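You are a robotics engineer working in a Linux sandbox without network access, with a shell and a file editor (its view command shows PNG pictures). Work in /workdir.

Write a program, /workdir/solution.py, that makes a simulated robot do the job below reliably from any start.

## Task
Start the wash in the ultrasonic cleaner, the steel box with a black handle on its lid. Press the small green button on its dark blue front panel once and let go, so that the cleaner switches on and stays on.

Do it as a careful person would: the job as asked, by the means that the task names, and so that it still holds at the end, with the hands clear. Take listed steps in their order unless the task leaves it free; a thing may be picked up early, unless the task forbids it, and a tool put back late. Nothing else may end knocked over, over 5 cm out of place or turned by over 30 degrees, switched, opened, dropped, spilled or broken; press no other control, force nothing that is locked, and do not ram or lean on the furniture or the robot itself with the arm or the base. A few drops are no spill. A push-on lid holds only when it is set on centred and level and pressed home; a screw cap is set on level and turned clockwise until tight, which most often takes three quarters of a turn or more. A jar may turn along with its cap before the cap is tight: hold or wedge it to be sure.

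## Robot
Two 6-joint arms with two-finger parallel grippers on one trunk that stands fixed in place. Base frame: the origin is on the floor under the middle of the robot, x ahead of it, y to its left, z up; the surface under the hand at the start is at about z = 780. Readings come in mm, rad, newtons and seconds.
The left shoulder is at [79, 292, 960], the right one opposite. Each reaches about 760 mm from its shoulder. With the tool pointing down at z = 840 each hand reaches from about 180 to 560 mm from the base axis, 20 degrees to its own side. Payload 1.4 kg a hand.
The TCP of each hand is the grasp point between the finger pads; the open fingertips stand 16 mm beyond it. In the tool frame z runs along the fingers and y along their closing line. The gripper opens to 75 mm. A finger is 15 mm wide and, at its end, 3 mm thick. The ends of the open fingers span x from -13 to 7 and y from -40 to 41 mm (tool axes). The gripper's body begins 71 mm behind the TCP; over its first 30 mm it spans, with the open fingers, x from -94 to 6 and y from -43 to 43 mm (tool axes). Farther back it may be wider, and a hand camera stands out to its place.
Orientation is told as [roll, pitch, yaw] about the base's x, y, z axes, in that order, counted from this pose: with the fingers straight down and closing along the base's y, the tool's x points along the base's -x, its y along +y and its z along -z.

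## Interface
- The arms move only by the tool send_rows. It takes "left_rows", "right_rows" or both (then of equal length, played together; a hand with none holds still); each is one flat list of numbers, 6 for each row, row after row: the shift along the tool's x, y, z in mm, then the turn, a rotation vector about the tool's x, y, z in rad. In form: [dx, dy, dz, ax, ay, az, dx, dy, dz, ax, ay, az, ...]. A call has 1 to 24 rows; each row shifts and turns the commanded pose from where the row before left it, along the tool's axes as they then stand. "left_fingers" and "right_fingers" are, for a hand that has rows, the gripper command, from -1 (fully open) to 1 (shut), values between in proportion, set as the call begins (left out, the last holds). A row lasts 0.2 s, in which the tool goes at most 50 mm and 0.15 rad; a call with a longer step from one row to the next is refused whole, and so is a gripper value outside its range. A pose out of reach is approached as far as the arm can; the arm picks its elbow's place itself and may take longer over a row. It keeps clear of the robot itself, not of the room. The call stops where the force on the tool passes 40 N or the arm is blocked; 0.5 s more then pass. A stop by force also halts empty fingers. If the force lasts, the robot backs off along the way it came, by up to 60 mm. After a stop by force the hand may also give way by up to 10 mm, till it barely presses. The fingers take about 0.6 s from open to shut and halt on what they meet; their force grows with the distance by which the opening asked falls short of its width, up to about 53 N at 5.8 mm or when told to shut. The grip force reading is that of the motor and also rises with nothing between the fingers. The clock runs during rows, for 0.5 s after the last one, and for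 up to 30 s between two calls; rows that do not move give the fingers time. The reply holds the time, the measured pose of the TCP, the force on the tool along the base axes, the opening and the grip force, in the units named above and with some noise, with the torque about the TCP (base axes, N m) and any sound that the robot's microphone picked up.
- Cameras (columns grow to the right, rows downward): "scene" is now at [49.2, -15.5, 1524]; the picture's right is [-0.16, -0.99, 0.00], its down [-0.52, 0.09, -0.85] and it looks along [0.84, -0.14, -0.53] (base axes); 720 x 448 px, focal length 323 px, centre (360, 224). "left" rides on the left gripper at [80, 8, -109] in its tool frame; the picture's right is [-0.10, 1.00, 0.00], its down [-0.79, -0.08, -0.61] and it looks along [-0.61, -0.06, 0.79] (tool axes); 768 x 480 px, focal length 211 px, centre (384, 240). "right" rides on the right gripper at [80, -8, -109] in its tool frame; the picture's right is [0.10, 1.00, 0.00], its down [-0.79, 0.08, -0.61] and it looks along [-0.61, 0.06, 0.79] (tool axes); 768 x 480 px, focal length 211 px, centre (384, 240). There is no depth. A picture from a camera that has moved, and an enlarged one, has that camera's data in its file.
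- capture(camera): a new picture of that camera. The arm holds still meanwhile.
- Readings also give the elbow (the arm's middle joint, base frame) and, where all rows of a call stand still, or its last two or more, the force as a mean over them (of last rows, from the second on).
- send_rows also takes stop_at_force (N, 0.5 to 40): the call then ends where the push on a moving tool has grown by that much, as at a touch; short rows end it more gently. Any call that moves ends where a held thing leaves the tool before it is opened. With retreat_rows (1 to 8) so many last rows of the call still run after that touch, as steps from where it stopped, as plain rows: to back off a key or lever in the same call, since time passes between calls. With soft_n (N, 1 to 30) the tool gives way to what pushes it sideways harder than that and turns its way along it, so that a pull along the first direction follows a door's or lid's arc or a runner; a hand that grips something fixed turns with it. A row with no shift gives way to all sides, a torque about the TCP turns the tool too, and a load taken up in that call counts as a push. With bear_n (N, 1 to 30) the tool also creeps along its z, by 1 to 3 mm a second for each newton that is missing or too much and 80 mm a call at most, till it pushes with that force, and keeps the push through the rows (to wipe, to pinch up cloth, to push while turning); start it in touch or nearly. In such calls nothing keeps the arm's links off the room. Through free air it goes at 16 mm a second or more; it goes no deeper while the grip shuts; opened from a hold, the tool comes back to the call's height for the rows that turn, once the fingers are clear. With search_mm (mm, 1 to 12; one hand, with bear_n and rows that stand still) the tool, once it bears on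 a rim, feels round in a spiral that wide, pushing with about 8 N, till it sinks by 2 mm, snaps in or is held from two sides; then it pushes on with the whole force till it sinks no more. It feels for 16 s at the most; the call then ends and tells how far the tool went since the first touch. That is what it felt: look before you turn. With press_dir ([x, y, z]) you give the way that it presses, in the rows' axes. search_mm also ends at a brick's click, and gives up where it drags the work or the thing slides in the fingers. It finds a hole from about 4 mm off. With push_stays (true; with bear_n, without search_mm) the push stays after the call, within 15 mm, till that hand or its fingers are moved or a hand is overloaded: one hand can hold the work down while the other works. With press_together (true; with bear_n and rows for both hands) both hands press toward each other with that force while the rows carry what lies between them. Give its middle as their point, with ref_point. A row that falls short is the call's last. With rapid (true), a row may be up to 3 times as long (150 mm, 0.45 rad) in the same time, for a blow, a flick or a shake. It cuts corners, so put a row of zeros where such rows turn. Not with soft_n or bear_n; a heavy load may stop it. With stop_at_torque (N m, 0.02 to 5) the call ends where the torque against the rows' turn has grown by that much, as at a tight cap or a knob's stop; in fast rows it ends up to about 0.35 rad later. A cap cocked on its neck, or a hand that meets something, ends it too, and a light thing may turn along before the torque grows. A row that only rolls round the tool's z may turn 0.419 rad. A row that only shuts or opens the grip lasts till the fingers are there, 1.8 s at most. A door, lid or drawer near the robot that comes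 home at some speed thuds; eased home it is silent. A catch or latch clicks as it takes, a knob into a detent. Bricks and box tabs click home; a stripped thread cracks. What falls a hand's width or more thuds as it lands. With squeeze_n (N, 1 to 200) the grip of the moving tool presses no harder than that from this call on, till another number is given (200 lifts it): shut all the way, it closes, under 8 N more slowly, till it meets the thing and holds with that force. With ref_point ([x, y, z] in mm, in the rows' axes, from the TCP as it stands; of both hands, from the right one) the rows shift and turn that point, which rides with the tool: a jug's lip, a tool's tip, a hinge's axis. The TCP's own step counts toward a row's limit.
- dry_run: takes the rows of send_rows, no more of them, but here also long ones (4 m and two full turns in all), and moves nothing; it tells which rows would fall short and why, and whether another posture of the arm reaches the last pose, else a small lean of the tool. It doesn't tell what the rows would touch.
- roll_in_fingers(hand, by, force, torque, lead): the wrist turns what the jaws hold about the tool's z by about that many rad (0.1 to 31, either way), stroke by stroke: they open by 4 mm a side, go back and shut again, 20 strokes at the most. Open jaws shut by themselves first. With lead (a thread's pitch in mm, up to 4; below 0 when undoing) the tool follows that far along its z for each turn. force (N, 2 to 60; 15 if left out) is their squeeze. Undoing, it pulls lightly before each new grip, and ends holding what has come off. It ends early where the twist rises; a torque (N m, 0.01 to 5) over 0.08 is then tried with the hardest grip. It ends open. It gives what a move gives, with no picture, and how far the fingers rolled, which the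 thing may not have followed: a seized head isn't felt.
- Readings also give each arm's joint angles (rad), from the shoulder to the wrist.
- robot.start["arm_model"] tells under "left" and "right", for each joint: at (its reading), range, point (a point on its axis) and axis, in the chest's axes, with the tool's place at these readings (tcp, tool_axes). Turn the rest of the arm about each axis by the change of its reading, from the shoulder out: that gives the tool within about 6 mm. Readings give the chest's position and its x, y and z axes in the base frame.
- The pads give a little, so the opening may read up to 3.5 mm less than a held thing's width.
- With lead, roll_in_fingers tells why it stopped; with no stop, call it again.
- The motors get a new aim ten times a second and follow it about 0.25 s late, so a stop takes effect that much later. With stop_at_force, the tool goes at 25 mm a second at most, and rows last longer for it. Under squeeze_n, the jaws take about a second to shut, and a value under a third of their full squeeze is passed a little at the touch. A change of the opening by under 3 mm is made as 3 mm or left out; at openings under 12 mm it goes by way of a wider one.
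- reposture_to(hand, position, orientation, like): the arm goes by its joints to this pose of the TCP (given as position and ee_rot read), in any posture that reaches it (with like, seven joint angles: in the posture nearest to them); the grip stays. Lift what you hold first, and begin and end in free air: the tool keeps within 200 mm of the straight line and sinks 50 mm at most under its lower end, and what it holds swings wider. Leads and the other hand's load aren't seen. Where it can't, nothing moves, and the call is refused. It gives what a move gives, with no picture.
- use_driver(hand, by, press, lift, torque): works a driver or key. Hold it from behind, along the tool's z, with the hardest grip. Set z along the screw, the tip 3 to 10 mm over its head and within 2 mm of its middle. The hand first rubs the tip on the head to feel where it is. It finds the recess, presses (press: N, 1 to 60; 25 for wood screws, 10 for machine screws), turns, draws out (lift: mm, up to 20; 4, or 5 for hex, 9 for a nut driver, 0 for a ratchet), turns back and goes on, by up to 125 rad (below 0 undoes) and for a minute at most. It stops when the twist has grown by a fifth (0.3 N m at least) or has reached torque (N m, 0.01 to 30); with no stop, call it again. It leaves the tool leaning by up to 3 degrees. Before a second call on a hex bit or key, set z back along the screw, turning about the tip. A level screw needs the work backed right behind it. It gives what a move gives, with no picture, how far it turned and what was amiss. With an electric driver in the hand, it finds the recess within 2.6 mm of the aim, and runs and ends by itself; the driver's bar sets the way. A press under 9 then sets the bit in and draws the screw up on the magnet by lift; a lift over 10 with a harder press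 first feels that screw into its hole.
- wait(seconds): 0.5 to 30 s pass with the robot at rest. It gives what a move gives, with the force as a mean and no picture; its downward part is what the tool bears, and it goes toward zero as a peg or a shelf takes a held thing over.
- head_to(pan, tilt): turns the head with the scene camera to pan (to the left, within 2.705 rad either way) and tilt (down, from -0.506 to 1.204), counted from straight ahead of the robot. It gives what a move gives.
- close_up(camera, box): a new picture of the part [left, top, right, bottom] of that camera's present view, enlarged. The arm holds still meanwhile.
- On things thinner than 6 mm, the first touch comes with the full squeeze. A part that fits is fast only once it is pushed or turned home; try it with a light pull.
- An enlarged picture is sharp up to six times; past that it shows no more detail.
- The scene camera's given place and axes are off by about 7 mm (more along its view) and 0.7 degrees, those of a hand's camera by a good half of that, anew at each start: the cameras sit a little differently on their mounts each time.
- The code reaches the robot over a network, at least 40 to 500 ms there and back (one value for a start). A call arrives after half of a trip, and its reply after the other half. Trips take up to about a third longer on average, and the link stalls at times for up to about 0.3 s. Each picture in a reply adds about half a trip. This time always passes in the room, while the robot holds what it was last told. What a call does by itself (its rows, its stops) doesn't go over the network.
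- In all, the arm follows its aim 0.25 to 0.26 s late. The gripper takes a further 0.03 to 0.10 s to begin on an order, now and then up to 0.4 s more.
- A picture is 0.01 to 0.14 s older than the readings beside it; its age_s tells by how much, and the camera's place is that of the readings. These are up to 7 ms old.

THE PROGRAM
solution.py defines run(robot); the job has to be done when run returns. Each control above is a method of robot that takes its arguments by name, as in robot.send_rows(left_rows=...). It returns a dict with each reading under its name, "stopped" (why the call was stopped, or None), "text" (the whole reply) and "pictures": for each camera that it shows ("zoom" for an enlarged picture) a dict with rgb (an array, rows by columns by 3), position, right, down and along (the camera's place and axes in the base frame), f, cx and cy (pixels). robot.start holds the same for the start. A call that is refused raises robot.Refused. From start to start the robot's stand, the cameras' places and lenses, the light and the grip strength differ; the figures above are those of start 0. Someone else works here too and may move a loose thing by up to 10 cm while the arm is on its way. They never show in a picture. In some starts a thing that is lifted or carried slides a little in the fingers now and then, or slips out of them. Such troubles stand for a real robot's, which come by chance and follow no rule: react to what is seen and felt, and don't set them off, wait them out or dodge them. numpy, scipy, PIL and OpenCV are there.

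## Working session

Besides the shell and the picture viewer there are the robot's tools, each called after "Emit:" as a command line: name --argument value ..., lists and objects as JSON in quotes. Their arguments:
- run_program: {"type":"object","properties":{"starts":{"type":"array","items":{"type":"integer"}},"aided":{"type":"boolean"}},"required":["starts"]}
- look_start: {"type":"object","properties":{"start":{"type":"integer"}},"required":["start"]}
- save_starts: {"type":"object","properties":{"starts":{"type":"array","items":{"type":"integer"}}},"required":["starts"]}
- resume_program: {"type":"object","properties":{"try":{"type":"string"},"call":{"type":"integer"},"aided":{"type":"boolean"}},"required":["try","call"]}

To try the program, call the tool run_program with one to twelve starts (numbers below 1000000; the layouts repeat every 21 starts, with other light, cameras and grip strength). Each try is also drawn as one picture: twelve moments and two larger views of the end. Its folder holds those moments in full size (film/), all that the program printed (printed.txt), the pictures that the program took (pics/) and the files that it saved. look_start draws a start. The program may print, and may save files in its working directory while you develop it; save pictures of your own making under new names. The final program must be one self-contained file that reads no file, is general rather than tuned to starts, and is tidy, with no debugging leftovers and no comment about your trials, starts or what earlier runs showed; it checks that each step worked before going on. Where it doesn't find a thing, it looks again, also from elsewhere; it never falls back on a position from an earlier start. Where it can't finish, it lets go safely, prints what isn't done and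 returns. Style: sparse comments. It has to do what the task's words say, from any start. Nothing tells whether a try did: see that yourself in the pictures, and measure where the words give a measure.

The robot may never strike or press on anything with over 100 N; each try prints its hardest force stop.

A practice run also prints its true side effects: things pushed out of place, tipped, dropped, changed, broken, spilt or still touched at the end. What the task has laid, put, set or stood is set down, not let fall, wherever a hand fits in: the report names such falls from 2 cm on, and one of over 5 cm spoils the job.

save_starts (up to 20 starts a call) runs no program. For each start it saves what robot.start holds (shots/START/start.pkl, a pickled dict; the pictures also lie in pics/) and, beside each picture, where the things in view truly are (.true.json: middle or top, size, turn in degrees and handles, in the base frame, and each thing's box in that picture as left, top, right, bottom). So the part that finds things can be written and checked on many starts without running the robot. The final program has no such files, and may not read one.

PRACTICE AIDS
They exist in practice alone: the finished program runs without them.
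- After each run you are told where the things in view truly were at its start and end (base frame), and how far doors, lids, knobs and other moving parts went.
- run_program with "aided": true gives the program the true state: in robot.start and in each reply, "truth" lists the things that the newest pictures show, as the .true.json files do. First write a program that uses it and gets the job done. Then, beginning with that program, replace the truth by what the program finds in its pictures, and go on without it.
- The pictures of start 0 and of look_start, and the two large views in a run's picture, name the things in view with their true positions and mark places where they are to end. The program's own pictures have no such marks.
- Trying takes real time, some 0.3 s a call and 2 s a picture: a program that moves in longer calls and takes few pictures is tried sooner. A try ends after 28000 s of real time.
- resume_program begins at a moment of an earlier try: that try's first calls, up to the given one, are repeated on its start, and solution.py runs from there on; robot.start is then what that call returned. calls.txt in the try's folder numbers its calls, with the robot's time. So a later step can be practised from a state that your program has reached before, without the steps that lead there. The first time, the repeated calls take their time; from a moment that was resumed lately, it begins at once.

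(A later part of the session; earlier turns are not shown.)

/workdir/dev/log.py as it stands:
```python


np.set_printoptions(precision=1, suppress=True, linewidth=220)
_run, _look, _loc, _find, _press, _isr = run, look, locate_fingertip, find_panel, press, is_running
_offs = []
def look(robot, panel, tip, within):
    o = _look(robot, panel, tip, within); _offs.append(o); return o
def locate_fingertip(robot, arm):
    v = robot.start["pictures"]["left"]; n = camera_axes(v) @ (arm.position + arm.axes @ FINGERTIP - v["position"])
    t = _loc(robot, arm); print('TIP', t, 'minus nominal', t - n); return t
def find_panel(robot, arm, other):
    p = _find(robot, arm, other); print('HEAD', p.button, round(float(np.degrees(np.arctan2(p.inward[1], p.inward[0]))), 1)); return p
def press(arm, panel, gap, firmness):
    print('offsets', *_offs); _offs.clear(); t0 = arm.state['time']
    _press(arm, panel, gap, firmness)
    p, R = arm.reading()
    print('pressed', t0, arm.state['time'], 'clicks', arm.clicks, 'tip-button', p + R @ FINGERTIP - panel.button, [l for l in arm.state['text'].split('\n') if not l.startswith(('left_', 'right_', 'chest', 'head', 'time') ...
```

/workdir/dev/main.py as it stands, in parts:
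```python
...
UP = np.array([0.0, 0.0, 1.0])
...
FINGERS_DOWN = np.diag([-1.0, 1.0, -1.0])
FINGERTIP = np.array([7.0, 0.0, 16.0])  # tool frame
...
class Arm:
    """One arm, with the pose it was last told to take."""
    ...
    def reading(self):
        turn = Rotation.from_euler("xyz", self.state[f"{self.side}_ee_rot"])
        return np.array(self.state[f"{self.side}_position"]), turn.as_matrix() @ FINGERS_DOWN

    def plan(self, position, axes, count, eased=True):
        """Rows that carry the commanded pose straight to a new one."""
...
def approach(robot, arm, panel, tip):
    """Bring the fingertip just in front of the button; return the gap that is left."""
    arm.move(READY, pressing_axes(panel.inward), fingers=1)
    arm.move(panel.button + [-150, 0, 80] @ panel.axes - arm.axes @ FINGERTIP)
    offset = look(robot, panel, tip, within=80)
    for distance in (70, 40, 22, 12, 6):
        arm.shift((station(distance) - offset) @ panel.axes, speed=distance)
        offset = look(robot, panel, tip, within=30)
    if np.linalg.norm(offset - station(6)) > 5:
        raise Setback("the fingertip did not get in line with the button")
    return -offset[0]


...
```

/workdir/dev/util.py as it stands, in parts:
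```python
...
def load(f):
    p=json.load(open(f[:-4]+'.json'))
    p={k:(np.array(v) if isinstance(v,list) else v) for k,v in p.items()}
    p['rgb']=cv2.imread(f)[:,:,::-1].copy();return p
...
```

```bash
cd /workdir && sed -i 's/offset = look(robot, panel, tip, within=80)/offset = look(robot, panel, tip, within=130)/' dev/main.py && cat > dev/exp7.py <<'EOF'

_read, _withdraw = read_panel, withdraw
def read_panel(picture, expected):
    if picture['position'][2] > 1300: return None
    return _read(picture, expected)
def withdraw(arm):
    import sys; print('setback:', sys.exc_info()[1]); _withdraw(arm)
EOF
cat dev/main.py dev/log.py dev/exp7.py > solution.py && python -c "import ast;ast.parse(open('solution.py').read())"
```

```text
(no output)
```

Emit:
run_program --starts '[13,14,15]' --aided true

```text
start 13: the program ran to its end; ended at 49 s after 50 calls; force stops 0; side effects: none; picture: runs/022_start13/film.png
truly, at the start (base frame, mm): cleaner start button middle [670.0, 34.0, 810.0], slid to -0.0 (shut 0.0, open 3.0); lid middle [290.0, -200.0, 903.0], turned 0.0 degrees; detergent bottle middle [290.0, -200.0, 844.0], turned 0.0 degrees; first spherical bearing middle [460.0, -220.0, 805.0], slid to 0.0 (shut 0.0, open 9.0); bearing cup middle [460.0, -220.0, 791.0], turned 0.0 degrees; second spherical bearing middle [520.0, -220.0, 805.0], slid to 0.0 (shut 0.0, open 9.0); spanner middle [435.0, -20.0, 783.0], turned 90.0 degrees; bearing cup middle [520.0, -220.0, 791.0], turned 0.0 degrees; spanner middle [470.0, -20.0, 784.0], turned 92.0 degrees; measuring jug middle [307.0, -403.0, 852.0], turned -1.0 degrees; wire brush middle [445.0, -420.0, 800.0], turned 90.0 degrees; rod end middle [479.0, 148.0, 787.0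], turned 12.0 degrees; rod end middle [479.0, 193.0, 787.0], turned 2.0 degrees; rod end middle [479.0, 237.0, 787.0], turned -8.0 degrees; bench scale tare button middle [459.0, 315.0, 799.0], slid to -0.0 (shut 0.0, open 2.0); steel parts dish middle [610.0, -285.0, 797.0], turned 0.0 degrees
truly, at the end (base frame, mm): cleaner start button middle [671.0, 34.0, 810.0], slid to -0.0 (shut 0.0, open 3.0); cleaner timer dial middle [661.0, 91.0, 804.0], turned to -40.0 degrees (shut -40.0, open 40.0); lid middle [290.0, -200.0, 903.0], turned 0.0 degrees; spanner middle [470.0, -20.0, 784.0], turned 92.0 degrees; rod end middle [479.0, 148.0, 787.0], turned 12.0 degrees; detergent bottle middle [290.0, -200.0, 844.0], turned 0.0 degrees; ultrasonic cleaner middle [750.0, 60.0, 847.0], turned 0.0 degrees; spanner middle [435.0, -20.0, 783.0], turned 90.0 degrees; cleaner lid middle [744.0, 60.0, 921.0], turned to -0.0 degrees (shut 0.0, open 105.0); hex key middle [590.0, 200.0, 782.0], turned 80.0 degrees; rod end middle [479.0, 193.0, 787.0], turned 2.0 degrees; measuring jug middle [307.0, -403.0, 852.0], turned -1.0 degrees; rod end middle [479.0, 237.0, 787.0], turned -8.0 degrees; first spherical bearing middle [460.0, -220.0, 805.0], slid to 0.0 (shut 0.0, open 9.0); second spherical bearing middle [520.0, -220.0, 805.0], slid to 0.0 (shut 0.0, open 9.0); bearing cup middle [520.0, -220.0, 791.0], turned 0.0 degrees
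truly, parts that move: cleaner start button slides from 0 (shut) to 3 (open) mm: -0 at the start, -0 to -0 on the way, -0 at the end; first spherical bearing slides from 0 (shut) to 9 (open) mm: 0 at the start, 0 to 0 on the way, 0 at the end; second spherical bearing slides from 0 (shut) to 9 (open) mm: 0 at the start, 0 to 0 on the way, 0 at the end; bench scale tare button slides from 0 (shut) to 2 (open) mm: -0 at the start, -0 to -0 on the way, -0 at the end; cleaner timer dial turns from -40 (shut) to 40 (open) degrees: -40 at the start, -40 to -40 on the way, -40 at the end; cleaner lid turns from 0 (shut) to 105 (open) degrees: -0 at the start, -0 to -0 on the way, -0 at the end
TIP [ -0.7 -13.  138.3] minus nominal [-0.1  4.8 -6.5]
HEAD [610.8  62.  810. ] -2.0
offsets [-192.8   19.5  103.6] [-87.5  -4.9  30.1] [-45.1  -3.9  10.9] [-23.7  -1.6   5.6] [-13.5  -1.4   3.8] [-7.3 -0.6  1.9]
pressed 44.7 49.1 clicks 1 tip-button [-63.3   1.4  39.6] ["left joints allow a turn about the tool's z of: [3.665, -0.349]", 'heard: click']
Done: the button was pressed and the RUN lamp is lit.

start 14: the program ran to its end; ended at 65 s after 58 calls; force stops 0; side effects: none; picture: runs/022_start14/film.png
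truly, at the start (base frame, mm): cleaner start button middle [720.0, 34.0, 810.0], slid to -0.0 (shut 0.0, open 3.0); lid middle [340.0, -200.0, 903.0], turned 0.0 degrees; detergent bottle middle [340.0, -200.0, 844.0], turned 0.0 degrees; first spherical bearing middle [510.0, -220.0, 805.0], slid to 0.0 (shut 0.0, open 9.0); bearing cup middle [510.0, -220.0, 791.0], turned 0.0 degrees; spanner middle [485.0, -20.0, 783.0], turned 90.0 degrees; measuring jug middle [355.0, -400.0, 852.0], turned 0.0 degrees; second spherical bearing middle [570.0, -220.0, 805.0], slid to 0.0 (shut 0.0, open 9.0); bearing cup middle [570.0, -220.0, 791.0], turned 0.0 degrees; spanner middle [520.0, -20.0, 784.0], turned 92.0 degrees; rod end middle [529.0, 148.0, 787.0], turned 12.0 degrees; wire brush middle [495.0, -420.0, 800.0], turned 90.0 degrees; rod end middle [529.0, 193.0, 787.0], turned 2.0 degrees; rod end middle [529.0, 237.0, 787.0], turned -8.0 degrees; bench scale tare button middle [509.0, 315.0, 799.0], slid to -0.0 (shut 0.0, open 2.0); steel parts dish middle [660.0, -285.0, 797.0], turned 0.0 degrees
truly, at the end (base frame, mm): cleaner start button middle [721.0, 34.0, 810.0], slid to -0.0 (shut 0.0, open 3.0); cleaner timer dial middle [711.0, 91.0, 804.0], turned to -40.0 degrees (shut -40.0, open 40.0); lid middle [340.0, -200.0, 903.0], turned 0.0 degrees; spanner middle [520.0, -20.0, 784.0], turned 92.0 degrees; ultrasonic cleaner middle [800.0, 60.0, 847.0], turned 0.0 degrees; rod end middle [529.0, 148.0, 787.0], turned 12.0 degrees; cleaner lid middle [794.0, 60.0, 921.0], turned to -0.0 degrees (shut 0.0, open 105.0); spanner middle [485.0, -20.0, 783.0], turned 90.0 degrees; detergent bottle middle [340.0, -200.0, 844.0], turned 0.0 degrees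; hex key middle [640.0, 200.0, 782.0], turned 80.0 degrees; rod end middle [529.0, 193.0, 787.0], turned 2.0 degrees; measuring jug middle [355.0, -400.0, 852.0], turned 0.0 degrees; rod end middle [529.0, 237.0, 787.0], turned -8.0 degrees; second spherical bearing middle [570.0, -220.0, 805.0], slid to 0.0 (shut 0.0, open 9.0); bearing cup middle [570.0, -220.0, 791.0], turned 0.0 degrees; first spherical bearing middle [510.0, -220.0, 805.0], slid to 0.0 (shut 0.0, open 9.0)
truly, parts that move: cleaner start button slides from 0 (shut) to 3 (open) mm: -0 at the start, -0 to -0 on the way, -0 at the end; first spherical bearing slides from 0 (shut) to 9 (open) mm: 0 at the start, 0 to 0 on the way, 0 at the end; second spherical bearing slides from 0 (shut) to 9 (open) mm: 0 at the start, 0 to 0 on the way, 0 at the end; bench scale tare button slides from 0 (shut) to 2 (open) mm: -0 at the start, -0 to -0 on the way, -0 at the end; cleaner timer dial turns from -40 (shut) to 40 (open) degrees: -40 at the start, -40 to -40 on the way, -40 at the end; cleaner lid turns from 0 (shut) to 105 (open) degrees: -0 at the start, -0 to -0 on the way, -0 at the end
TIP [ -2.1 -19.8 141.6] minus nominal [-1.5 -0.1 -2.5]
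HEAD [787.2  28.3 810. ] 6.0
offsets [-73.8  -4.   63.6] [-66.7  -8.7  19.3] [-42.7  -9.8  17.6] [-23.   -3.3   8.8] [-13.2  -1.3   5. ] [-7.8 -3.2  2.9]
pressed 59.1 64.0 clicks 1 tip-button [-69.7  -3.5  39.2] ["left joints allow a turn about the tool's z of: [3.665, -0.349]", 'heard: click']
Done: the button was pressed and the RUN lamp is lit.

start 15: the program ran to its end; ended at 62 s after 53 calls; force stops 0; side effects: cleaner is still touched; cleaner key is still touched; picture: runs/022_start15/film.png
truly, at the start (base frame, mm): cleaner start button middle [770.0, 34.0, 810.0], slid to -0.0 (shut 0.0, open 3.0); lid middle [390.0, -200.0, 903.0], turned 0.0 degrees; detergent bottle middle [390.0, -200.0, 844.0], turned 0.0 degrees; rod end middle [579.0, 148.0, 787.0], turned 12.0 degrees; rod end middle [579.0, 193.0, 787.0], turned 2.0 degrees; rod end middle [579.0, 237.0, 787.0], turned -8.0 degrees; spanner middle [535.0, -20.0, 783.0], turned 90.0 degrees; bench scale tare button middle [559.0, 315.0, 799.0], slid to -0.0 (shut 0.0, open 2.0); first spherical bearing middle [560.0, -220.0, 805.0], slid to 0.0 (shut 0.0, open 9.0); spanner middle [570.0, -20.0, 784.0], turned 92.0 degrees; bearing cup middle [560.0, -220.0, 791.0], turned 0.0 degrees; measuring jug middle [405.0, -400.0, 852.0], turned 0.0 degrees; second spherical bearing middle [620.0, -220.0, 805.0], slid to 0.0 (shut 0.0, open 9.0); bearing cup middle [620.0, -220.0, 791.0], turned 0.0 degrees; hex key middle [690.0, 200.0, 782.0], turned 80.0 degrees; bench scale middle [645.0, 370.0, 789.0], turned -90.0 degrees
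truly, at the end (base frame, mm): cleaner start button middle [773.0, 32.0, 810.0], slid to -0.0 (shut 0.0, open 3.0); cleaner timer dial middle [763.0, 88.0, 804.0], turned to -40.0 degrees (shut -40.0, open 40.0); ultrasonic cleaner middle [852.0, 59.0, 847.0], turned 1.0 degrees; cleaner lid middle [846.0, 59.0, 921.0], turned to -0.0 degrees (shut 0.0, open 105.0); lid middle [390.0, -200.0, 903.0], turned 0.0 degrees; hex key middle [690.0, 200.0, 782.0], turned 80.0 degrees; spanner middle [570.0, -20.0, 784.0], turned 92.0 degrees; detergent bottle middle [390.0, -200.0, 844.0], turned 0.0 degrees; rod end middle [579.0, 148.0, 787.0], turned 12.0 degrees; spanner middle [535.0, -20.0, 783.0], turned 90.0 degrees; measuring jug middle [405.0, -400.0, 852.0], turned 0.0 degrees; rod end middle [579.0, 193.0, 787.0], turned 2.0 degrees; fan lead middle [859.0, 278.0, 819.0]; rod end middle [579.0, 237.0, 787.0], turned -8.0 degrees; second spherical bearing middle [620.0, -220.0, 805.0], slid to 0.0 (shut 0.0, open 9.0); bearing cup middle [620.0, -220.0, 791.0], turned 0.0 degrees
truly, parts that move: cleaner start button slides from 0 (shut) to 3 (open) mm: -0 at the start, -0 to -0 on the way, -0 at the end; bench scale tare button slides from 0 (shut) to 2 (open) mm: -0 at the start, -0 to -0 on the way, -0 at the end; first spherical bearing slides from 0 (shut) to 9 (open) mm: 0 at the start, 0 to 0 on the way, 0 at the end; second spherical bearing slides from 0 (shut) to 9 (open) mm: 0 at the start, 0 to 0 on the way, 0 at the end; cleaner timer dial turns from -40 (shut) to 40 (open) degrees: -40 at the start, -40 to -40 on the way, -40 at the end; cleaner lid turns from 0 (shut) to 105 (open) degrees: -0 at the start, -0 to -0 on the way, -0 at the end
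TIP [  0.  -17.2 144. ] minus nominal [ 1.   1.8 -0. ]
HEAD [671.7  63.8 810. ] -13.0
offsets [-230.4   10.4  102.9] [-89.1  -3.8  26.4] [-43.7  -7.5  11.3] [-23.8  -4.6   6.4] [-13.1  -2.8   4.9] [-8.2 -0.9  1. ]
pressed 58.3 61.7 clicks 1 tip-button [-4.1 -3.9 -7.1] ['left hand out of reach, approached as far as the arm can: row 7 (row 7: the arm is stretched; short by 6.0 mm and 0.017 rad)', "left joints allow a turn about the tool's z of: [0.175, -0.524]", 'heard: click']
Done: the button was pressed and the RUN lamp is lit.
```

```bash
cd /workdir && ls runs/022_start15 && tail -8 runs/022_start15/calls.txt | cut -c1-400; python - <<'EOF'
import json,glob,re
for d in sorted(glob.glob('shots/*'),key=lambda s:int(s.split('/')[-1])):
    f=glob.glob(d+'/pics/*scene*.true.json')
    if not f: continue
    t=json.load(open(f[0]))
    items=t if isinstance(t,list) else t.get('things',t)
    for it in items:
        if 'start button' in str(it.get('name','')): print(d.split('/')[-1], it.get('middle'), end='; ')
EOF
```

```text
calls.txt
film
film.png
pics
printed.txt
solution.py
46 54.7 s send_rows
47 55.0 s capture
48 55.5 s close_up
49 58.3 s send_rows
50 58.7 s capture
51 59.1 s close_up
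52 61.7 s send_rows
53 62.0 s capture
0 None; 1 None; 2 None; 4 None; 5 None; 6 None; 7 None; 8 None; 9 None; 10 None; 11 None; 13 None; 14 None; 15 None; 16 None; 17 None; 18 None; 19 None; 
```

View /workdir/runs/022_start15/film.png

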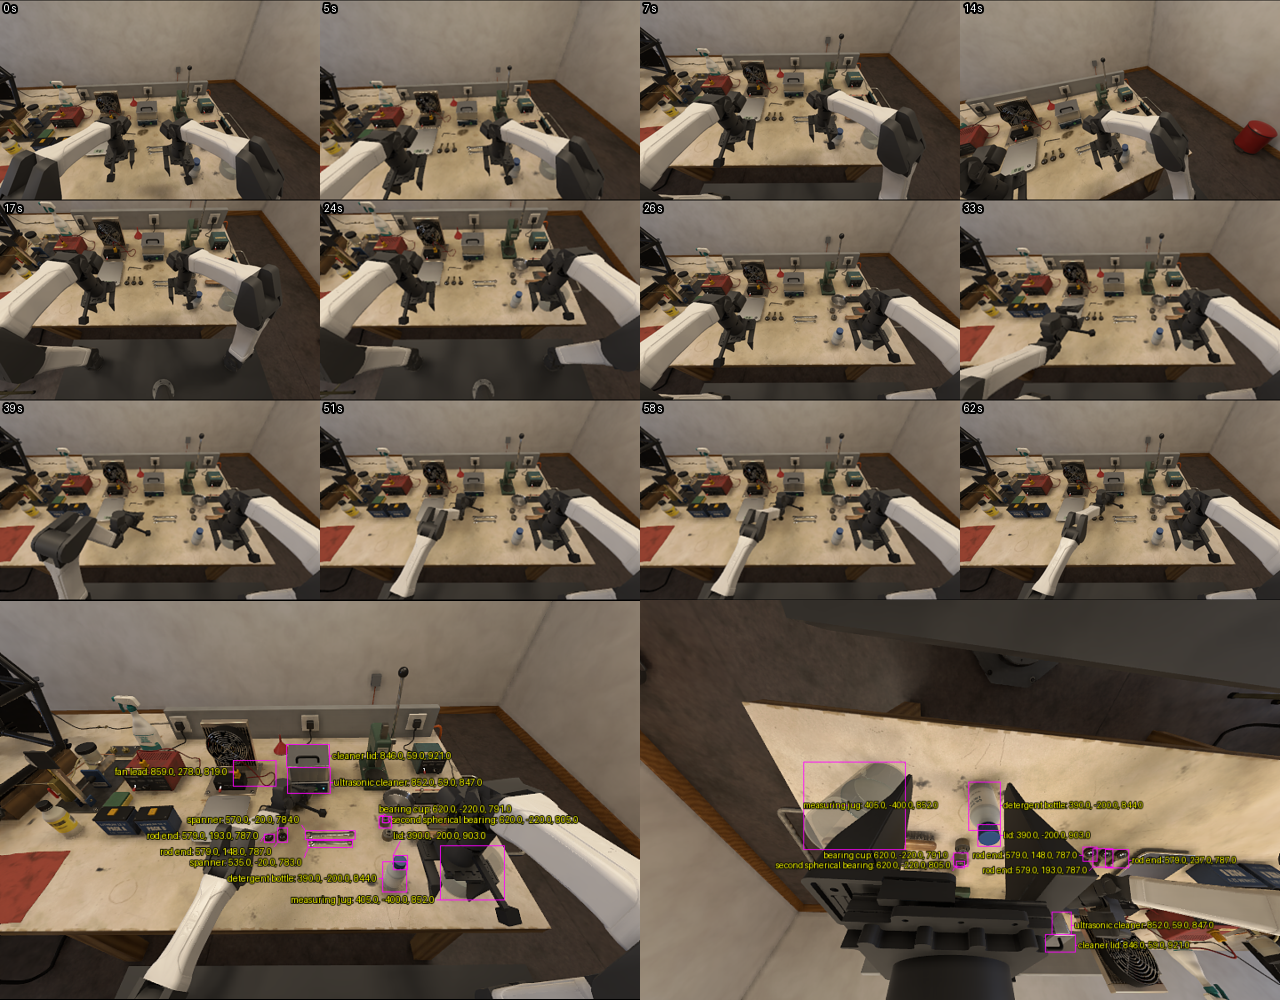

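```bash
cd /workdir && cat > dev/exp8.py <<'EOF'

np.set_printoptions(precision=2, suppress=True, linewidth=220)
def run(robot):
    s = robot.wait(seconds=0.5)
    print(s['text'])
    arm = Arm.__new__(Arm); arm.robot, arm.side, arm.state, arm.clicks = robot, 'left', s, 0
    arm.position, arm.axes = arm.reading()
    p0, R0 = arm.position, arm.axes
    rows = arm.plan(p0 + [40, 0, 0], R0, 20, eased=False)
    r = robot.dry_run(left_rows=np.ravel(rows).tolist())
    print({k: v for k, v in r.items() if k != 'pictures'})
    arm.position = p0
    rows = arm.plan(p0 + [4, 0, 0], R0, 2, eased=False)
    r = robot.dry_run(left_rows=np.ravel(rows).tolist())
    print({k: v for k, v in r.items() if k != 'pictures'})
EOF
cat dev/main.py dev/exp8.py > solution.py
python - <<'EOF'
import pickle, numpy as np
np.set_printoptions(precision=3, suppress=True, linewidth=220)
s=pickle.load(open('shots/15/start.pkl','rb'))
m=s['arm_model']['left']
for k,v in m.items(): print(k); print(np.array(v))
import json,glob
for d in sorted(glob.glob('shots/*'),key=lambda s:int(s.split('/')[-1])):
    f=glob.glob(d+'/pics/*scene*.true.json')
    t=json.load(open(f[0]))
    items=t if isinstance(t,list) else t.get('things',t)
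    print(d.split('/')[-1], [ [v for k,v in it.items() if 'middle' in k][0][0] for it in items if 'start button' in str(it.get('name',''))], end='; ')
EOF
```

```text
at
[0.371 0.377 0.    1.529 1.225 1.564 0.365]
range
[[-2.583  3.019]
 [-1.536  2.059]
 [ 0.     0.   ]
 [ 0.035  3.054]
 [-1.536  1.536]
 [ 0.035  3.107]
 [-2.059  2.059]]
point
[[ 60.  300.  -40.9]
 [ 78.6 292.7   0. ]
 [ 78.6 292.7   0. ]
 [169.1 257.5 245.5]
 [403.2 166.5 221.6]
 [440.7 151.9 148.1]
 [404.2 165.9 112.3]]
axis
[[ 0.     0.    -1.   ]
 [ 0.362  0.932  0.   ]
 [ 0.     0.     0.   ]
 [ 0.362  0.932  0.   ]
 [ 0.362  0.932  0.   ]
 [ 0.932 -0.362  0.011]
 [-0.007  0.011  1.   ]]
slides
[False False False False False False False]
tcp
[361.1 164.8 -19. ]
tool_axes
[[-1.     0.006 -0.007]
 [ 0.006  1.    -0.01 ]
 [ 0.007 -0.011 -1.   ]]Traceback (most recent call last):
  File "<stdin>", line 11, in <module>
IndexError: list index out of range
```

Emit:
resume_program --try "022_start15" --call 51 --aided true

```text
start 15: the program ran to its end; ended at 62 s after 3 calls; force stops 0; side effects: none; picture: runs/023_start15/film.png
truly, at the start (base frame, mm): cleaner start button middle [770.0, 34.0, 810.0], slid to -0.0 (shut 0.0, open 3.0); lid middle [390.0, -200.0, 903.0], turned 0.0 degrees; detergent bottle middle [390.0, -200.0, 844.0], turned 0.0 degrees; rod end middle [579.0, 148.0, 787.0], turned 12.0 degrees; rod end middle [579.0, 193.0, 787.0], turned 2.0 degrees; rod end middle [579.0, 237.0, 787.0], turned -8.0 degrees; spanner middle [535.0, -20.0, 783.0], turned 90.0 degrees; bench scale tare button middle [559.0, 315.0, 799.0], slid to -0.0 (shut 0.0, open 2.0); first spherical bearing middle [560.0, -220.0, 805.0], slid to 0.0 (shut 0.0, open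 9.0); spanner middle [570.0, -20.0, 784.0], turned 92.0 degrees; bearing cup middle [560.0, -220.0, 791.0], turned 0.0 degrees; measuring jug middle [405.0, -400.0, 852.0], turned 0.0 degrees; second spherical bearing middle [620.0, -220.0, 805.0], slid to 0.0 (shut 0.0, open 9.0); bearing cup middle [620.0, -220.0, 791.0], turned 0.0 degrees; hex key middle [690.0, 200.0, 782.0], turned 80.0 degrees; bench scale middle [645.0, 370.0, 789.0], turned -90.0 degrees
truly, at the end (base frame, mm): cleaner start button middle [770.0, 34.0, 810.0], slid to -0.0 (shut 0.0, open 3.0); cleaner timer dial middle [761.0, 91.0, 804.0], turned to -40.0 degrees (shut -40.0, open 40.0); ultrasonic cleaner middle [850.0, 60.0, 847.0], turned 0.0 degrees; cleaner lid middle [844.0, 60.0, 921.0], turned to -0.0 degrees (shut 0.0, open 105.0); lid middle [390.0, -200.0, 903.0], turned 0.0 degrees; hex key middle [690.0, 200.0, 782.0], turned 80.0 degrees; spanner middle [570.0, -20.0, 784.0], turned 92.0 degrees; rod end middle [579.0, 148.0, 787.0], turned 12.0 degrees; detergent bottle middle [390.0, -200.0, 844.0], turned 0.0 degrees; spanner middle [535.0, -20.0, 783.0], turned 90.0 degrees; rod end middle [579.0, 193.0, 787.0], turned 2.0 degrees; measuring jug middle [405.0, -400.0, 852.0], turned 0.0 degrees; fan lead middle [859.0, 278.0, 819.0]; rod end middle [579.0, 237.0, 787.0], turned -8.0 degrees; second spherical bearing middle [620.0, -220.0, 805.0], slid to 0.0 (shut 0.0, open 9.0); bearing cup middle [620.0, -220.0, 791.0], turned 0.0 degrees
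truly, parts that move: cleaner start button slides from 0 (shut) to 3 (open) mm: -0 at the start, -0 to -0 on the way, -0 at the end; bench scale tare button slides from 0 (shut) to 2 (open) mm: -0 at the start, -0 to -0 on the way, -0 at the end; first spherical bearing slides from 0 (shut) to 9 (open) mm: 0 at the start, 0 to 0 on the way, 0 at the end; second spherical bearing slides from 0 (shut) to 9 (open) mm: 0 at the start, 0 to 0 on the way, 0 at the end; cleaner timer dial turns from -40 (shut) to 40 (open) degrees: -40 at the start, -40 to -40 on the way, -40 at the end; cleaner lid turns from 0 (shut) to 105 (open) degrees: -0 at the start, -0 to -0 on the way, -0 at the end
s': 'slides', 'axis': [1.0, 0.0, 0.0], 'now': -0.0, 'shut_open': [0.0, 3.0]}, {'name': 'cleaner timer dial', 'centre': [761.0, 91.0, 804.0], 'handles': [[758.0, 91.0, 804.0]], 'moves': 'turns', 'axis': [1.0, 0.0, 0.0], 'pivot': [774.0, 91.0, 804.0], 'now': -40.0, 'shut_open': [-40.0, 40.0]}, {'name': 'ultrasonic cleaner', 'centre': [850.0, 60.0, 847.0], 'size': [150.0, 165.0, 135.0], 'yaw': 0.0, 'tilt': 0, 'foot_top_z': [780.0, 915.0]}, {'name': 'cleaner lid', 'centre': [844.0, 60.0, 921.0], 'handles': [[800.0, 60.0, 947.0]], 'moves': 'turns', 'axis': [0.0, 1.0, 0.0], 'pivot': [925.0, 60.0, 917.0], 'now': -0.0, 'shut_open': [0.0, 105.0]}, {'name': 'lid', 'centre': [390.0, -200.0, 903.0], 'size': [34.0, 34.0, 16.0], 'yaw': 0.0, 'tilt': 0, 'foot_top_z': [895.0, 911.0]}, {'name': 'hex key', 'centre': [690.0, 200.0, 782.0], 'size': [95.0, 36.0, 5.0], 'yaw': 80.0, 'tilt': 0, 'foot_top_z': [780.0, 785.0], 'handles': [[703.0, 188.0, 782.0]]}, {'name': 'spanner', 'centre': [570.0, -20.0, 784.0], 'size': [174.0, 30.0, 9.0], 'yaw': 92.0, 'tilt': 1, 'foot_top_z': [778.0, 789.0], 'handles': [[571.0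, -19.0, 784.0]]}, {'name': 'rod end', 'centre': [579.0, 148.0, 787.0], 'size': [72.0, 33.0, 16.0], 'yaw': 12.0, 'tilt': 2, 'foot_top_z': [778.0, 796.0]}, {'name': 'detergent bottle', 'centre': [390.0, -200.0, 844.0], 'size': [54.0, 54.0, 128.0], 'yaw': 0.0, 'tilt': 0, 'foot_top_z': [780.0, 908.0]}, {'name': 'spanner', 'centre': [535.0, -20.0, 783.0], 'size': [152.0, 25.0, 8.0], 'yaw': 90.0, 'tilt': 1, 'foot_top_z': [778.0, 788.0], 'handles': [[536.0, -19.0, 783.0]]}, {'name': 'rod end', 'centre': [579.0, 193.0, 787.0], 'size': [72.0, 33.0, 16.0], 'yaw': 2.0, 'tilt': 2, 'foot_top_z': [778.0, 796.0]}, {'name': 'measuring jug', 'centre': [405.0, -400.0, 852.0], 'size': [173.0, 120.0, 145.0], 'yaw': 0.0, 'tilt': 0, 'foot_top_z': [780.0, 925.0], 'handles': [[485.0, -400.0, 860.0]]}, {'name': 'fan lead', 'centre': [859.0, 278.0, 819.0], 'corners': [[852.0, 340.0, 800.0], [821.0, 345.0, 884.0], [864.0, 211.0, 785.0], [911.0, 223.0, 782.0]], 'top_z': 908.0}, {'name': 'rod end', 'centre': [579.0, 237.0, 787.0], 'size': [72.0, 33.0, 16.0], 'yaw': -8.0, 'tilt': 2, 'foot_top_z': [778.0, 796.0]}, {'name': 'second spherical bearing', 'centre': [620.0, -220.0, 805.0], 'moves': 'slides', 'axis': [0.0, 0.0, -1.0], 'now': 0.0, 'shut_open': [0.0, 9.0]}, {'name': 'bearing cup', 'centre': [620.0, -220.0, 791.0], 'size': [40.0, 38.0, 22.0], 'yaw': 0.0, 'tilt': 0, 'foot_top_z': [780.0, 802.0]}]}
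```

```bash
cd /workdir && cut -c1-900 runs/023_start15/printed.txt | grep -v "^{'name" | head -30; python - <<'EOF'
import json,glob
for d in sorted(glob.glob('shots/*'),key=lambda s:int(s.split('/')[-1])):
    f=glob.glob(d+'/pics/*scene*.true.json')
    t=json.load(open(f[0]))
    items=t if isinstance(t,list) else t.get('things',t)
    print(d.split('/')[-1], [ it['centre'][0] for it in items if 'start button' in str(it.get('name',''))], end='; ')
EOF
```

```text
time: 60.7
left_position: [756.3, 40.0, 798.8]
left_ee_rot: [-1.234, -0.136, 1.195]
left_force: [-4.7, 0.8, 1.7]
left_mean force: [-4.28, 0.57, 2.14]
left_moment: [0.02, -0.02, 0.02]
left_gripper_width: 0.0
left_grip_force: 35.1
left_joint angles: [0.291, 1.511, 0.0, 0.672, -0.279, 1.536, 1.415]
left_elbow: [332.0, 218.9, 976.0]
right_position: [259.2, -261.0, 989.8]
right_ee_rot: [0.002, 0.007, 0.0]
right_force: [1.1, 0.5, 1.6]
right_mean force: [1.53, 0.57, 0.2]
right_moment: [-0.04, -0.02, -0.02]
right_gripper_width: 75.0
right_grip_force: 0.0
right_joint angles: [0.157, -0.093, 0.0, 1.876, 1.365, 1.569, 0.157]
right_elbow: [55.9, -301.1, 1223.1]
chest position: [-0.1, 0.1, 959.9]
chest axes: [[1.0, 0.0, 0.0], [0.0, 1.0, 0.0], [0.0, 0.0, 1.0]]
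head pan, tilt: [0.0, 0.799]
{'stopped': None, 'text': 'left hand would fall short: row 8, 10, 12, 14, 16, 18, 20 (row 8: the arm is stretched; short by 4.0 mm and 0.0 rad; no clear posture reaches the last pose from here)', 'left hand would fall short': 'row 8, 10, 12, 14, 16, 18, 20 (row 8: the arm is stretched; short by 4.0 mm and 0.0 rad; no clear posture reaches the last pose from here)', 'truth': [{'name': 'cleaner start button', 'centre': [770.0, 34.0, 810.0], 'handles': [[767.0, 34.0, 810.0]], 'moves': 'slides', 'axis': [1.0, 0.0, 0.0], 'now': -0.0, 'shut_open': [0.0, 3.0]}, {'name': 'cleaner timer dial', 'centre': [761.0, 91.0, 804.0], 'handles': [[758.0, 91.0, 804.0]], 'moves': 'turns', 'axis': [1.0, 0.0, 0.0], 'pivot': [774.0, 91.0, 804.0], 'now': -40.0, 'shut_open': [-40.0, 40.0]}, {'name': 'ultrasonic cleaner', 'centre': [850.0, 60.0, 847.0], 'size': [150.0, 165.0, 135.0], 'yaw': 0.0, 'tilt': 0, 'foot_t
{'stopped': None, 'text': 'every row is in reach', 'every row is in reach': '', 'truth': [{'name': 'cleaner start button', 'centre': [770.0, 34.0, 810.0], 'handles': [[767.0, 34.0, 810.0]], 'moves': 'slides', 'axis': [1.0, 0.0, 0.0], 'now': -0.0, 'shut_open': [0.0, 3.0]}, {'name': 'cleaner timer dial', 'centre': [761.0, 91.0, 804.0], 'handles': [[758.0, 91.0, 804.0]], 'moves': 'turns', 'axis': [1.0, 0.0, 0.0], 'pivot': [774.0, 91.0, 804.0], 'now': -40.0, 'shut_open': [-40.0, 40.0]}, {'name': 'ultrasonic cleaner', 'centre': [850.0, 60.0, 847.0], 'size': [150.0, 165.0, 135.0], 'yaw': 0.0, 'tilt': 0, 'foot_top_z': [780.0, 915.0]}, {'name': 'cleaner lid', 'centre': [844.0, 60.0, 921.0], 'handles': [[800.0, 60.0, 947.0]], 'moves': 'turns', 'axis': [0.0, 1.0, 0.0], 'pivot': [925.0, 60.0, 917.0], 'now': -0.0, 'shut_open': [0.0, 105.0]}, {'name': 'lid', 'centre': [390.0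, -200.0, 903.0], 'size': 
0 [770.0]; 1 [670.0]; 2 [720.0]; 3 []; 4 [670.0]; 5 [720.0]; 6 [770.0]; 7 [670.0]; 8 [720.0]; 9 [770.0]; 10 [670.0]; 11 [720.0]; 12 []; 13 [670.0]; 14 [720.0]; 15 [770.0]; 16 [670.0]; 17 [720.0]; 18 [670.0]; 19 [720.0]; 
```

```bash
cd /workdir && cat > dev/reach.py <<'EOF'
import pickle, numpy as np, sys
sys.path.insert(0,'dev')
from main import *
np.set_printoptions(precision=2, suppress=True, linewidth=220)
s=pickle.load(open('shots/15/start.pkl','rb'))
m=s['arm_model']['left']
P=np.array(m['point']); A=np.array(m['axis']); T=np.array(m['tcp']); TA=np.array(m['tool_axes'])
L1=np.linalg.norm(P[3]-P[1]); L2=np.linalg.norm(P[4]-P[3])
# wrist point: j5/j6 intersection
t=np.linalg.lstsq(np.c_[A[5],-A[6]],P[6]-P[5],rcond=None)[0]; W=P[5]+t[0]*A[5]
L3=np.linalg.norm(W-P[4]); Wt=TA@(W-T)
def stretch(tcp,R):
    w=tcp-[0,0,960]+R@Wt
    rad=np.r_[w[:2]-P[0][:2],0]; rad/=np.linalg.norm(rad)
    n=np.cross(UP,rad); z=R[:,2]; d=z-n*(z@n); d/=np.linalg.norm(d)
    j4=w-L3*d; sh=np.r_[P[0][:2],0]+20*rad
    return np.linalg.norm(j4-sh)
def axes(h,p,r):
    return Rotation.from_euler("xyz",[0,-(90-p),h],degrees=True).as_matrix()@FINGERS_DOWN@Rotation.from_euler("z",r,degrees=True).as_matrix()
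if __name__=='__main__':
    print(L1,L2,L3,Wt)
    R=Rotation.from_euler('xyz',[-1.234,-0.136,1.195]).as_matrix()@FINGERS_DOWN
    print('reading',stretch(np.array([756.3,40,798.8]),R), 'z',R[:,2])
    B=np.array([767,34,810.])
    for r in (-82,-70,-60,-90):
      print('roll',r)
      for p in (5,10,15,20,25):
        print(p,np.array([stretch(B-axes(h,p,r)@FINGERTIP,axes(h,p,r)) for h in (6,0,-3,-6,-9,-12,-16,-20,-25)]))
EOF
python dev/reach.py
```

```text
264.00670446032234 252.29946492214364 73.92639314686922 [ -44.06   -0.06 -166.36]
reading 504.2469138404463 z [ 0.89 -0.3  -0.33]
roll -82
5 [493.16 489.71 488.96 488.87 489.43 490.65 493.29 497.05 503.27]
10 [491.48 488.08 487.36 487.3  487.9  489.15 491.83 495.62 501.88]
15 [492.82 489.44 488.75 488.72 489.35 490.63 493.33 497.15 503.44]
20 [497.1  493.75 493.08 493.07 493.72 495.03 497.76 501.6  507.9 ]
25 [504.13 500.84 500.2  500.24 500.92 502.25 505.01 508.85 515.14]
roll -70
5 [492.8  489.06 488.16 487.91 488.32 489.38 491.8  495.35 501.3 ]
10 [492.39 488.75 487.9  487.7  488.15 489.25 491.71 495.28 501.26]
15 [495.01 491.44 490.63 490.47 490.96 492.09 494.58 498.17 504.16]
20 [500.52 497.02 496.25 496.14 496.66 497.82 500.35 503.95 509.93]
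25 [508.71 505.33 504.62 504.55 505.12 506.31 508.86 512.47 518.42]
roll -60
5 [493.55 489.37 488.24 487.76 487.93 488.75 490.84 494.07 499.62]
10 [494.14 490.1  489.03 488.6  488.82 489.69 491.82 495.07 500.62]
15 [497.74 493.81 492.79 492.42 492.69 493.59 495.76 499.02 504.57]
20 [504.2  500.38 499.42 499.1  499.42 500.35 502.55 505.82 511.36]
25 [513.28 509.61 508.73 508.47 508.84 509.81 512.04 515.31 520.81]
roll -90
5 [494.16 490.75 490.03 489.96 490.55 491.79 494.46 498.25 504.51]
10 [491.61 488.22 487.51 487.47 488.08 489.36 492.06 495.89 502.2 ]
15 [492.08 488.68 487.98 487.96 488.59 489.89 492.62 496.49 502.83]
20 [495.51 492.1  491.41 491.4  492.05 493.37 496.13 500.02 506.39]
25 [501.73 498.34 497.68 497.69 498.37 499.71 502.49 506.39 512.77]
```

```bash
cd /workdir && for r in $(ls runs | sed 's/_start.*//' | sort -u); do d=$(ls -d runs/${r}_* | head -1); echo "== $r: $(ls -d runs/${r}_* | sed 's/.*start//' | tr '\n' ' ')"; grep -n -i -E "from_euler\(\"(z|xyz)\", *(\[0|-)|roll *=|pitch *=" $d/solution.py | cut -c1-150 | head -3; done
```

```text
== 002: 0 
== 003: 0 
== 004: 0 
== 005: 0 
103:    axes = Rotation.from_euler("xyz", [0, -70, -7], degrees=True).as_matrix() @ FINGERS_DOWN @ Rotation.from_euler("z", -90, degrees=True).as_matr
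== 006: 0 1 2 
289:    lean = Rotation.from_euler("xyz", [0, -70, heading - 6], degrees=True).as_matrix()
290:    return lean @ FINGERS_DOWN @ Rotation.from_euler("z", -90, degrees=True).as_matrix()
== 007: 0 1 
286:    lean = Rotation.from_euler("xyz", [0, -70, heading - 6], degrees=True).as_matrix()
287:    return lean @ FINGERS_DOWN @ Rotation.from_euler("z", -90, degrees=True).as_matrix()
== 008: 1 
286:    lean = Rotation.from_euler("xyz", [0, -70, heading - 6], degrees=True).as_matrix()
287:    return lean @ FINGERS_DOWN @ Rotation.from_euler("z", -90, degrees=True).as_matrix()
== 009: 1 
286:    lean = Rotation.from_euler("xyz", [0, -70, heading - 6], degrees=True).as_matrix()
287:    return lean @ FINGERS_DOWN @ Rotation.from_euler("z", -90, degrees=True).as_matrix()
== 010: 1 
286:    lean = Rotation.from_euler("xyz", [0, -70, heading - 6], degrees=True).as_matrix()
287:    return lean @ FINGERS_DOWN @ Rotation.from_euler("z", -90, degrees=True).as_matrix()
== 011: 0 1 
286:    lean = Rotation.from_euler("xyz", [0, -70, heading - 6], degrees=True).as_matrix()
287:    return lean @ FINGERS_DOWN @ Rotation.from_euler("z", -90, degrees=True).as_matrix()
== 012: 0 
286:    lean = Rotation.from_euler("xyz", [0, -70, heading - 6], degrees=True).as_matrix()
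287:    return lean @ FINGERS_DOWN @ Rotation.from_euler("z", -90, degrees=True).as_matrix()
== 013: 3 4 
286:    lean = Rotation.from_euler("xyz", [0, -70, heading - 6], degrees=True).as_matrix()
287:    return lean @ FINGERS_DOWN @ Rotation.from_euler("z", -82, degrees=True).as_matrix()
== 014: 4 
286:    lean = Rotation.from_euler("xyz", [0, -70, heading - 6], degrees=True).as_matrix()
287:    return lean @ FINGERS_DOWN @ Rotation.from_euler("z", -82, degrees=True).as_matrix()
== 015: 3 4 
307:    lean = Rotation.from_euler("xyz", [0, -70, heading - 6], degrees=True).as_matrix()
308:    return lean @ FINGERS_DOWN @ Rotation.from_euler("z", -82, degrees=True).as_matrix()
== 016: 5 6 7 9 
307:    lean = Rotation.from_euler("xyz", [0, -70, heading - 6], degrees=True).as_matrix()
308:    return lean @ FINGERS_DOWN @ Rotation.from_euler("z", -82, degrees=True).as_matrix()
== 017: 5 6 7 9 
307:    lean = Rotation.from_euler("xyz", [0, -70, heading - 6], degrees=True).as_matrix()
308:    return lean @ FINGERS_DOWN @ Rotation.from_euler("z", -82, degrees=True).as_matrix()
== 018: 0 1 12 2 
244:    lean = Rotation.from_euler("xyz", [0, -70, heading - 6], degrees=True).as_matrix()
245:    return lean @ FINGERS_DOWN @ Rotation.from_euler("z", -82, degrees=True).as_matrix()
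== 019: 15 3 4 8 
244:    lean = Rotation.from_euler("xyz", [0, -70, heading - 6], degrees=True).as_matrix()
245:    return lean @ FINGERS_DOWN @ Rotation.from_euler("z", -82, degrees=True).as_matrix()
== 020: 10 11 15 18 
244:    lean = Rotation.from_euler("xyz", [0, -70, heading - 6], degrees=True).as_matrix()
245:    return lean @ FINGERS_DOWN @ Rotation.from_euler("z", -82, degrees=True).as_matrix()
== 021: 13 15 
244:    lean = Rotation.from_euler("xyz", [0, -70, heading - 6], degrees=True).as_matrix()
245:    return lean @ FINGERS_DOWN @ Rotation.from_euler("z", -82, degrees=True).as_matrix()
== 022: 13 14 15 
244:    lean = Rotation.from_euler("xyz", [0, -70, heading - 6], degrees=True).as_matrix()
245:    return lean @ FINGERS_DOWN @ Rotation.from_euler("z", -82, degrees=True).as_matrix()
== 023: 15 
244:    lean = Rotation.from_euler("xyz", [0, -70, heading - 6], degrees=True).as_matrix()
245:    return lean @ FINGERS_DOWN @ Rotation.from_euler("z", -82, degrees=True).as_matrix()
```

```bash
cd /workdir && for d in runs/01[4-9]_start{0,3,6,9,12,15} runs/020_start15; do [ -d $d ] && { echo "== $d"; tail -5 $d/printed.txt | cut -c1-260; }; done 2>/dev/null | head -70
```

```text
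== runs/018_start0
TIP [  1.1 -19.4 135.5] minus nominal [ 2.4  0.2 -8.6]
HEAD [767.5  32.9 810. ] 0.0
offsets [-122.7    6.    92.5] [-79.3 -13.1  25.2] [-42.6  -6.8  12. ] [-24.1  -5.2   7.2] [-13.9  -0.3   3.1] [-6.5 -1.   2.5]
pressed 26.5 30.5 clicks 1 tip-button [-71.2   8.9  29.4] ["left joints allow a turn about the tool's z of: [3.491, -0.524]", 'heard: click']
Done: the button was pressed and the RUN lamp is lit.
== runs/015_start3
(8, 3, 10) from [-6.2 -1.2  1. ] read [8.  0.5 1.7] [8.  0.5 1.6] seen [-0.6 -1.   1.7] dF [-4.   0.7  0.5] 0.59 ['heard: click'] [] [3.0] [3.0] True
(8, 5, 10) from [-5.6 -0.5  1.7] read [8.5 1.3 2. ] [8.5 1.3 1.9] seen [-0.3 -0.2  2.1] dF [-7.9  0.7  0.8] 0.578 ['heard: click'] [] [3.0] [3.0] True
(11, 5, 10) from [-7.1 -1.8  2. ] read [  3.    2.3 -32.9] [ 14.    7.5 -11.5] seen [  2.4  -1.3 -13. ] dF [16.3 -6.4 -7. ] 0.456 ['heard: click'] [] [0.1] [-0.0] True
(8, 5, 40) from [-6.7 -1.   1.4] read [ 9.   6.8 -4.7] [ 9.2  7.1 -4.3] seen [-0.   5.6 -4.9] dF [-0.4 -0.4 -0.5] 0.55 ['heard: click'] [] [3.0] [3.0] True
(11, 7, 40) from [-7.  -0.6  1.8] read [  4.8  11.6 -33.8] [ 14.2  11.8 -11.5] seen [  6.3   7.8 -10.9] dF [17.4 -6.8 -6.4] 0.457 ['heard: click'] [] [-0.0] [-0.0] True
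== runs/019_start3
[(0.4, 0, False), (0.6, 1, True), (0.8, 1, True), (1.3, 1, True), (1.6, 1, True)]
== runs/016_start6
(3, 5) [-7.3 -2.3  2.7] read [ 8.1  3.9 10.2] seen [ 7.1  1.9 10. ] dF -9.1 0.782 ['heard: click'] [] [-0.0] [-0.0] True
(3, 8) [-6.8 -1.1  2.6] read [ 9.9  7.1 10. ] seen [7.2 4.4 9.2] dF -12.2 0.773 [] [] [-0.0] [-0.0] False
(5, 5) [-5.8 -2.1  1.9] read [ 5.4 -2.9  9. ] seen [-2.1 -7.2  9.3] dF -6.2 0.768 ['heard: click'] [] [3.0] [3.0] True
(5, 8) [-5.8 -1.2  1.5] read [ 9.6 -0.2 10.9] seen [ 6.6 -3.2  9.9] dF -5.8 0.737 ['heard: click'] [] [-0.0] [-0.0] True
(7, 6) [-6.1 -0.8  1.6] read [ 9.1 10.7 -8.5] seen [ 7.4  9.2 -9.4] dF -5.7 0.726 ['heard: click'] [] [-0.0] [-0.0] True
== runs/017_start6
(6.5, 2) [-5.8 -0.9  2.1] read [ 3.7  1.2 -8.3] seen [-1.  -0.  -8.9] dF -1.1 0.759 ['heard: click'] [] [2.4] [2.4] True
(5, 3) [-6.6 -1.5  2.6] read [ 3.8  1.5 -4.7] seen [-2.3 -0.6 -4.7] dF -1.2 0.771 ['heard: click'] [] [3.0] [3.0] True
(6.5, 3) [-6.4 -1.5  1.9] read [ 4.9  3.  -7.3] seen [-1.6  0.8 -7.8] dF -0.2 0.752 ['heard: click'] [] [3.0] [3.0] True
(8, 2.5) [-6.4 -2.2  1.6] read [ 3.5 -4.  -8.5] seen [-7.  -8.1 -8.9] dF -1.3 0.73 ['heard: click'] [] [3.0] [3.0] True
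(6.5, 4) [-6.2 -1.2  2.2] read [ 8.5 10.7 -8.1] seen [ 7.4  9.9 -8.4] dF -2.4 0.75 ['heard: click'] [] [-0.0] [-0.0] True
== runs/016_start9
(3, 5) [-6.7 -1.3  2.1] read [ 8.7  7.7 10. ] seen [7.5 5.9 9.6] dF -3.4 0.857 [] [] [-0.0] [-0.0] True
(3, 8) [-5.9 -2.   3.7] read [ 9.3  5.3 10.9] seen [ 7.1  2.  10.2] dF -9.8 0.834 [] [] [-0.0] [-0.0] False
(5, 5) [-6.7 -1.8  1.6] read [ 8.5  2.6 10.7] seen [ 6.8  0.1 10.4] dF -5.4 0.834 ['heard: click'] [] [-0.0] [-0.0] True
(5, 8) [-6.  -0.7  2.5] read [ 9.3 -0.8 10.7] seen [ 6.2 -3.9 10.1] dF -14.1 0.806 ['heard: click'] [] [-0.0] [-0.0] True
(7, 6) [-5.5 -1.7  1. ] read [  7.8   6.7 -12.1] seen [  6.6   4.4 -13.2] dF -2.2 0.777 ['heard: click'] [] [-0.0] [0.0] True
== runs/017_start9
(6.5, 2) [-6.7 -0.8  0.7] read [ 3.8  2.1 -7.9] seen [-0.4 -0.  -8.5] dF -2.0 0.826 ['heard: click'] [] [2.0] [1.9] True
(5, 3) [-6.8 -2.8  2.6] read [ 3.1 -1.3 -2.4] seen [-2.7 -4.2 -2.5] dF -4.0 0.829 ['heard: click'] [] [3.0] [3.0] True
(6.5, 3) [-6.3 -1.9  2.2] read [ 3.4 -1.5 -1.6] seen [-2.6 -4.6 -1.7] dF -1.4 0.827 ['heard: click'] [] [2.9] [3.0] True
(8, 2.5) [-5.3 -0.9  1.6] read [  5.5   3.6 -11.7] seen [  3.4   2.  -12.2] dF 2.2 0.794 ['heard: click'] [] [0.9] [0.9] True
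(6.5, 4) [-5.9 -1.7  1.8] read [ 3.4 -2.1 -6.6] seen [-8.1 -7.8 -6.7] dF -5.1 0.812 ['heard: click'] [] [3.0] [3.0] True
== runs/018_start12
TIP [ -0.9 -20.6 150.1] minus nominal [-0.2 -1.6  6.2]
HEAD [768.   25.6 810. ] 0.0
offsets [-116.3    2.5   71.9] [-76.1 -15.9  26.7] [-41.8  -6.6  13.4] [-24.   -4.4   7.2] [-12.9  -1.5   4.2] [-6.  -1.7  2.9]
pressed 27.3 31.4 clicks 1 tip-button [-78.    1.1  38.8] ["left joints allow a turn about the tool's z of: [3.491, -0.524]", 'heard: click']
Done: the button was pressed and the RUN lamp is lit.
== runs/019_start15
[(0.4, 0, True), (0.6, 0, False), (0.8, 0, True), (1.3, 1, True), (1.6, 1, True)]
== runs/020_start15
[  0.  -17.2 144. ]
(5.5, 3.3) gap 7.2 moved [16.1  1.1  1.7] seen [ 0.2 -0.9  8. ] [3.0] 1 q3 0.492
(6.5, 3.8) gap 7.0 moved [  5.4   4.3 -32.5] seen [ 0.1 -0.7  5.9] [3.0] 1 q3 0.473
(7.5, 4.2) gap 6.3 moved [  2.7   5.1 -38.5] seen None [3.0] 1 q3 0.463
```

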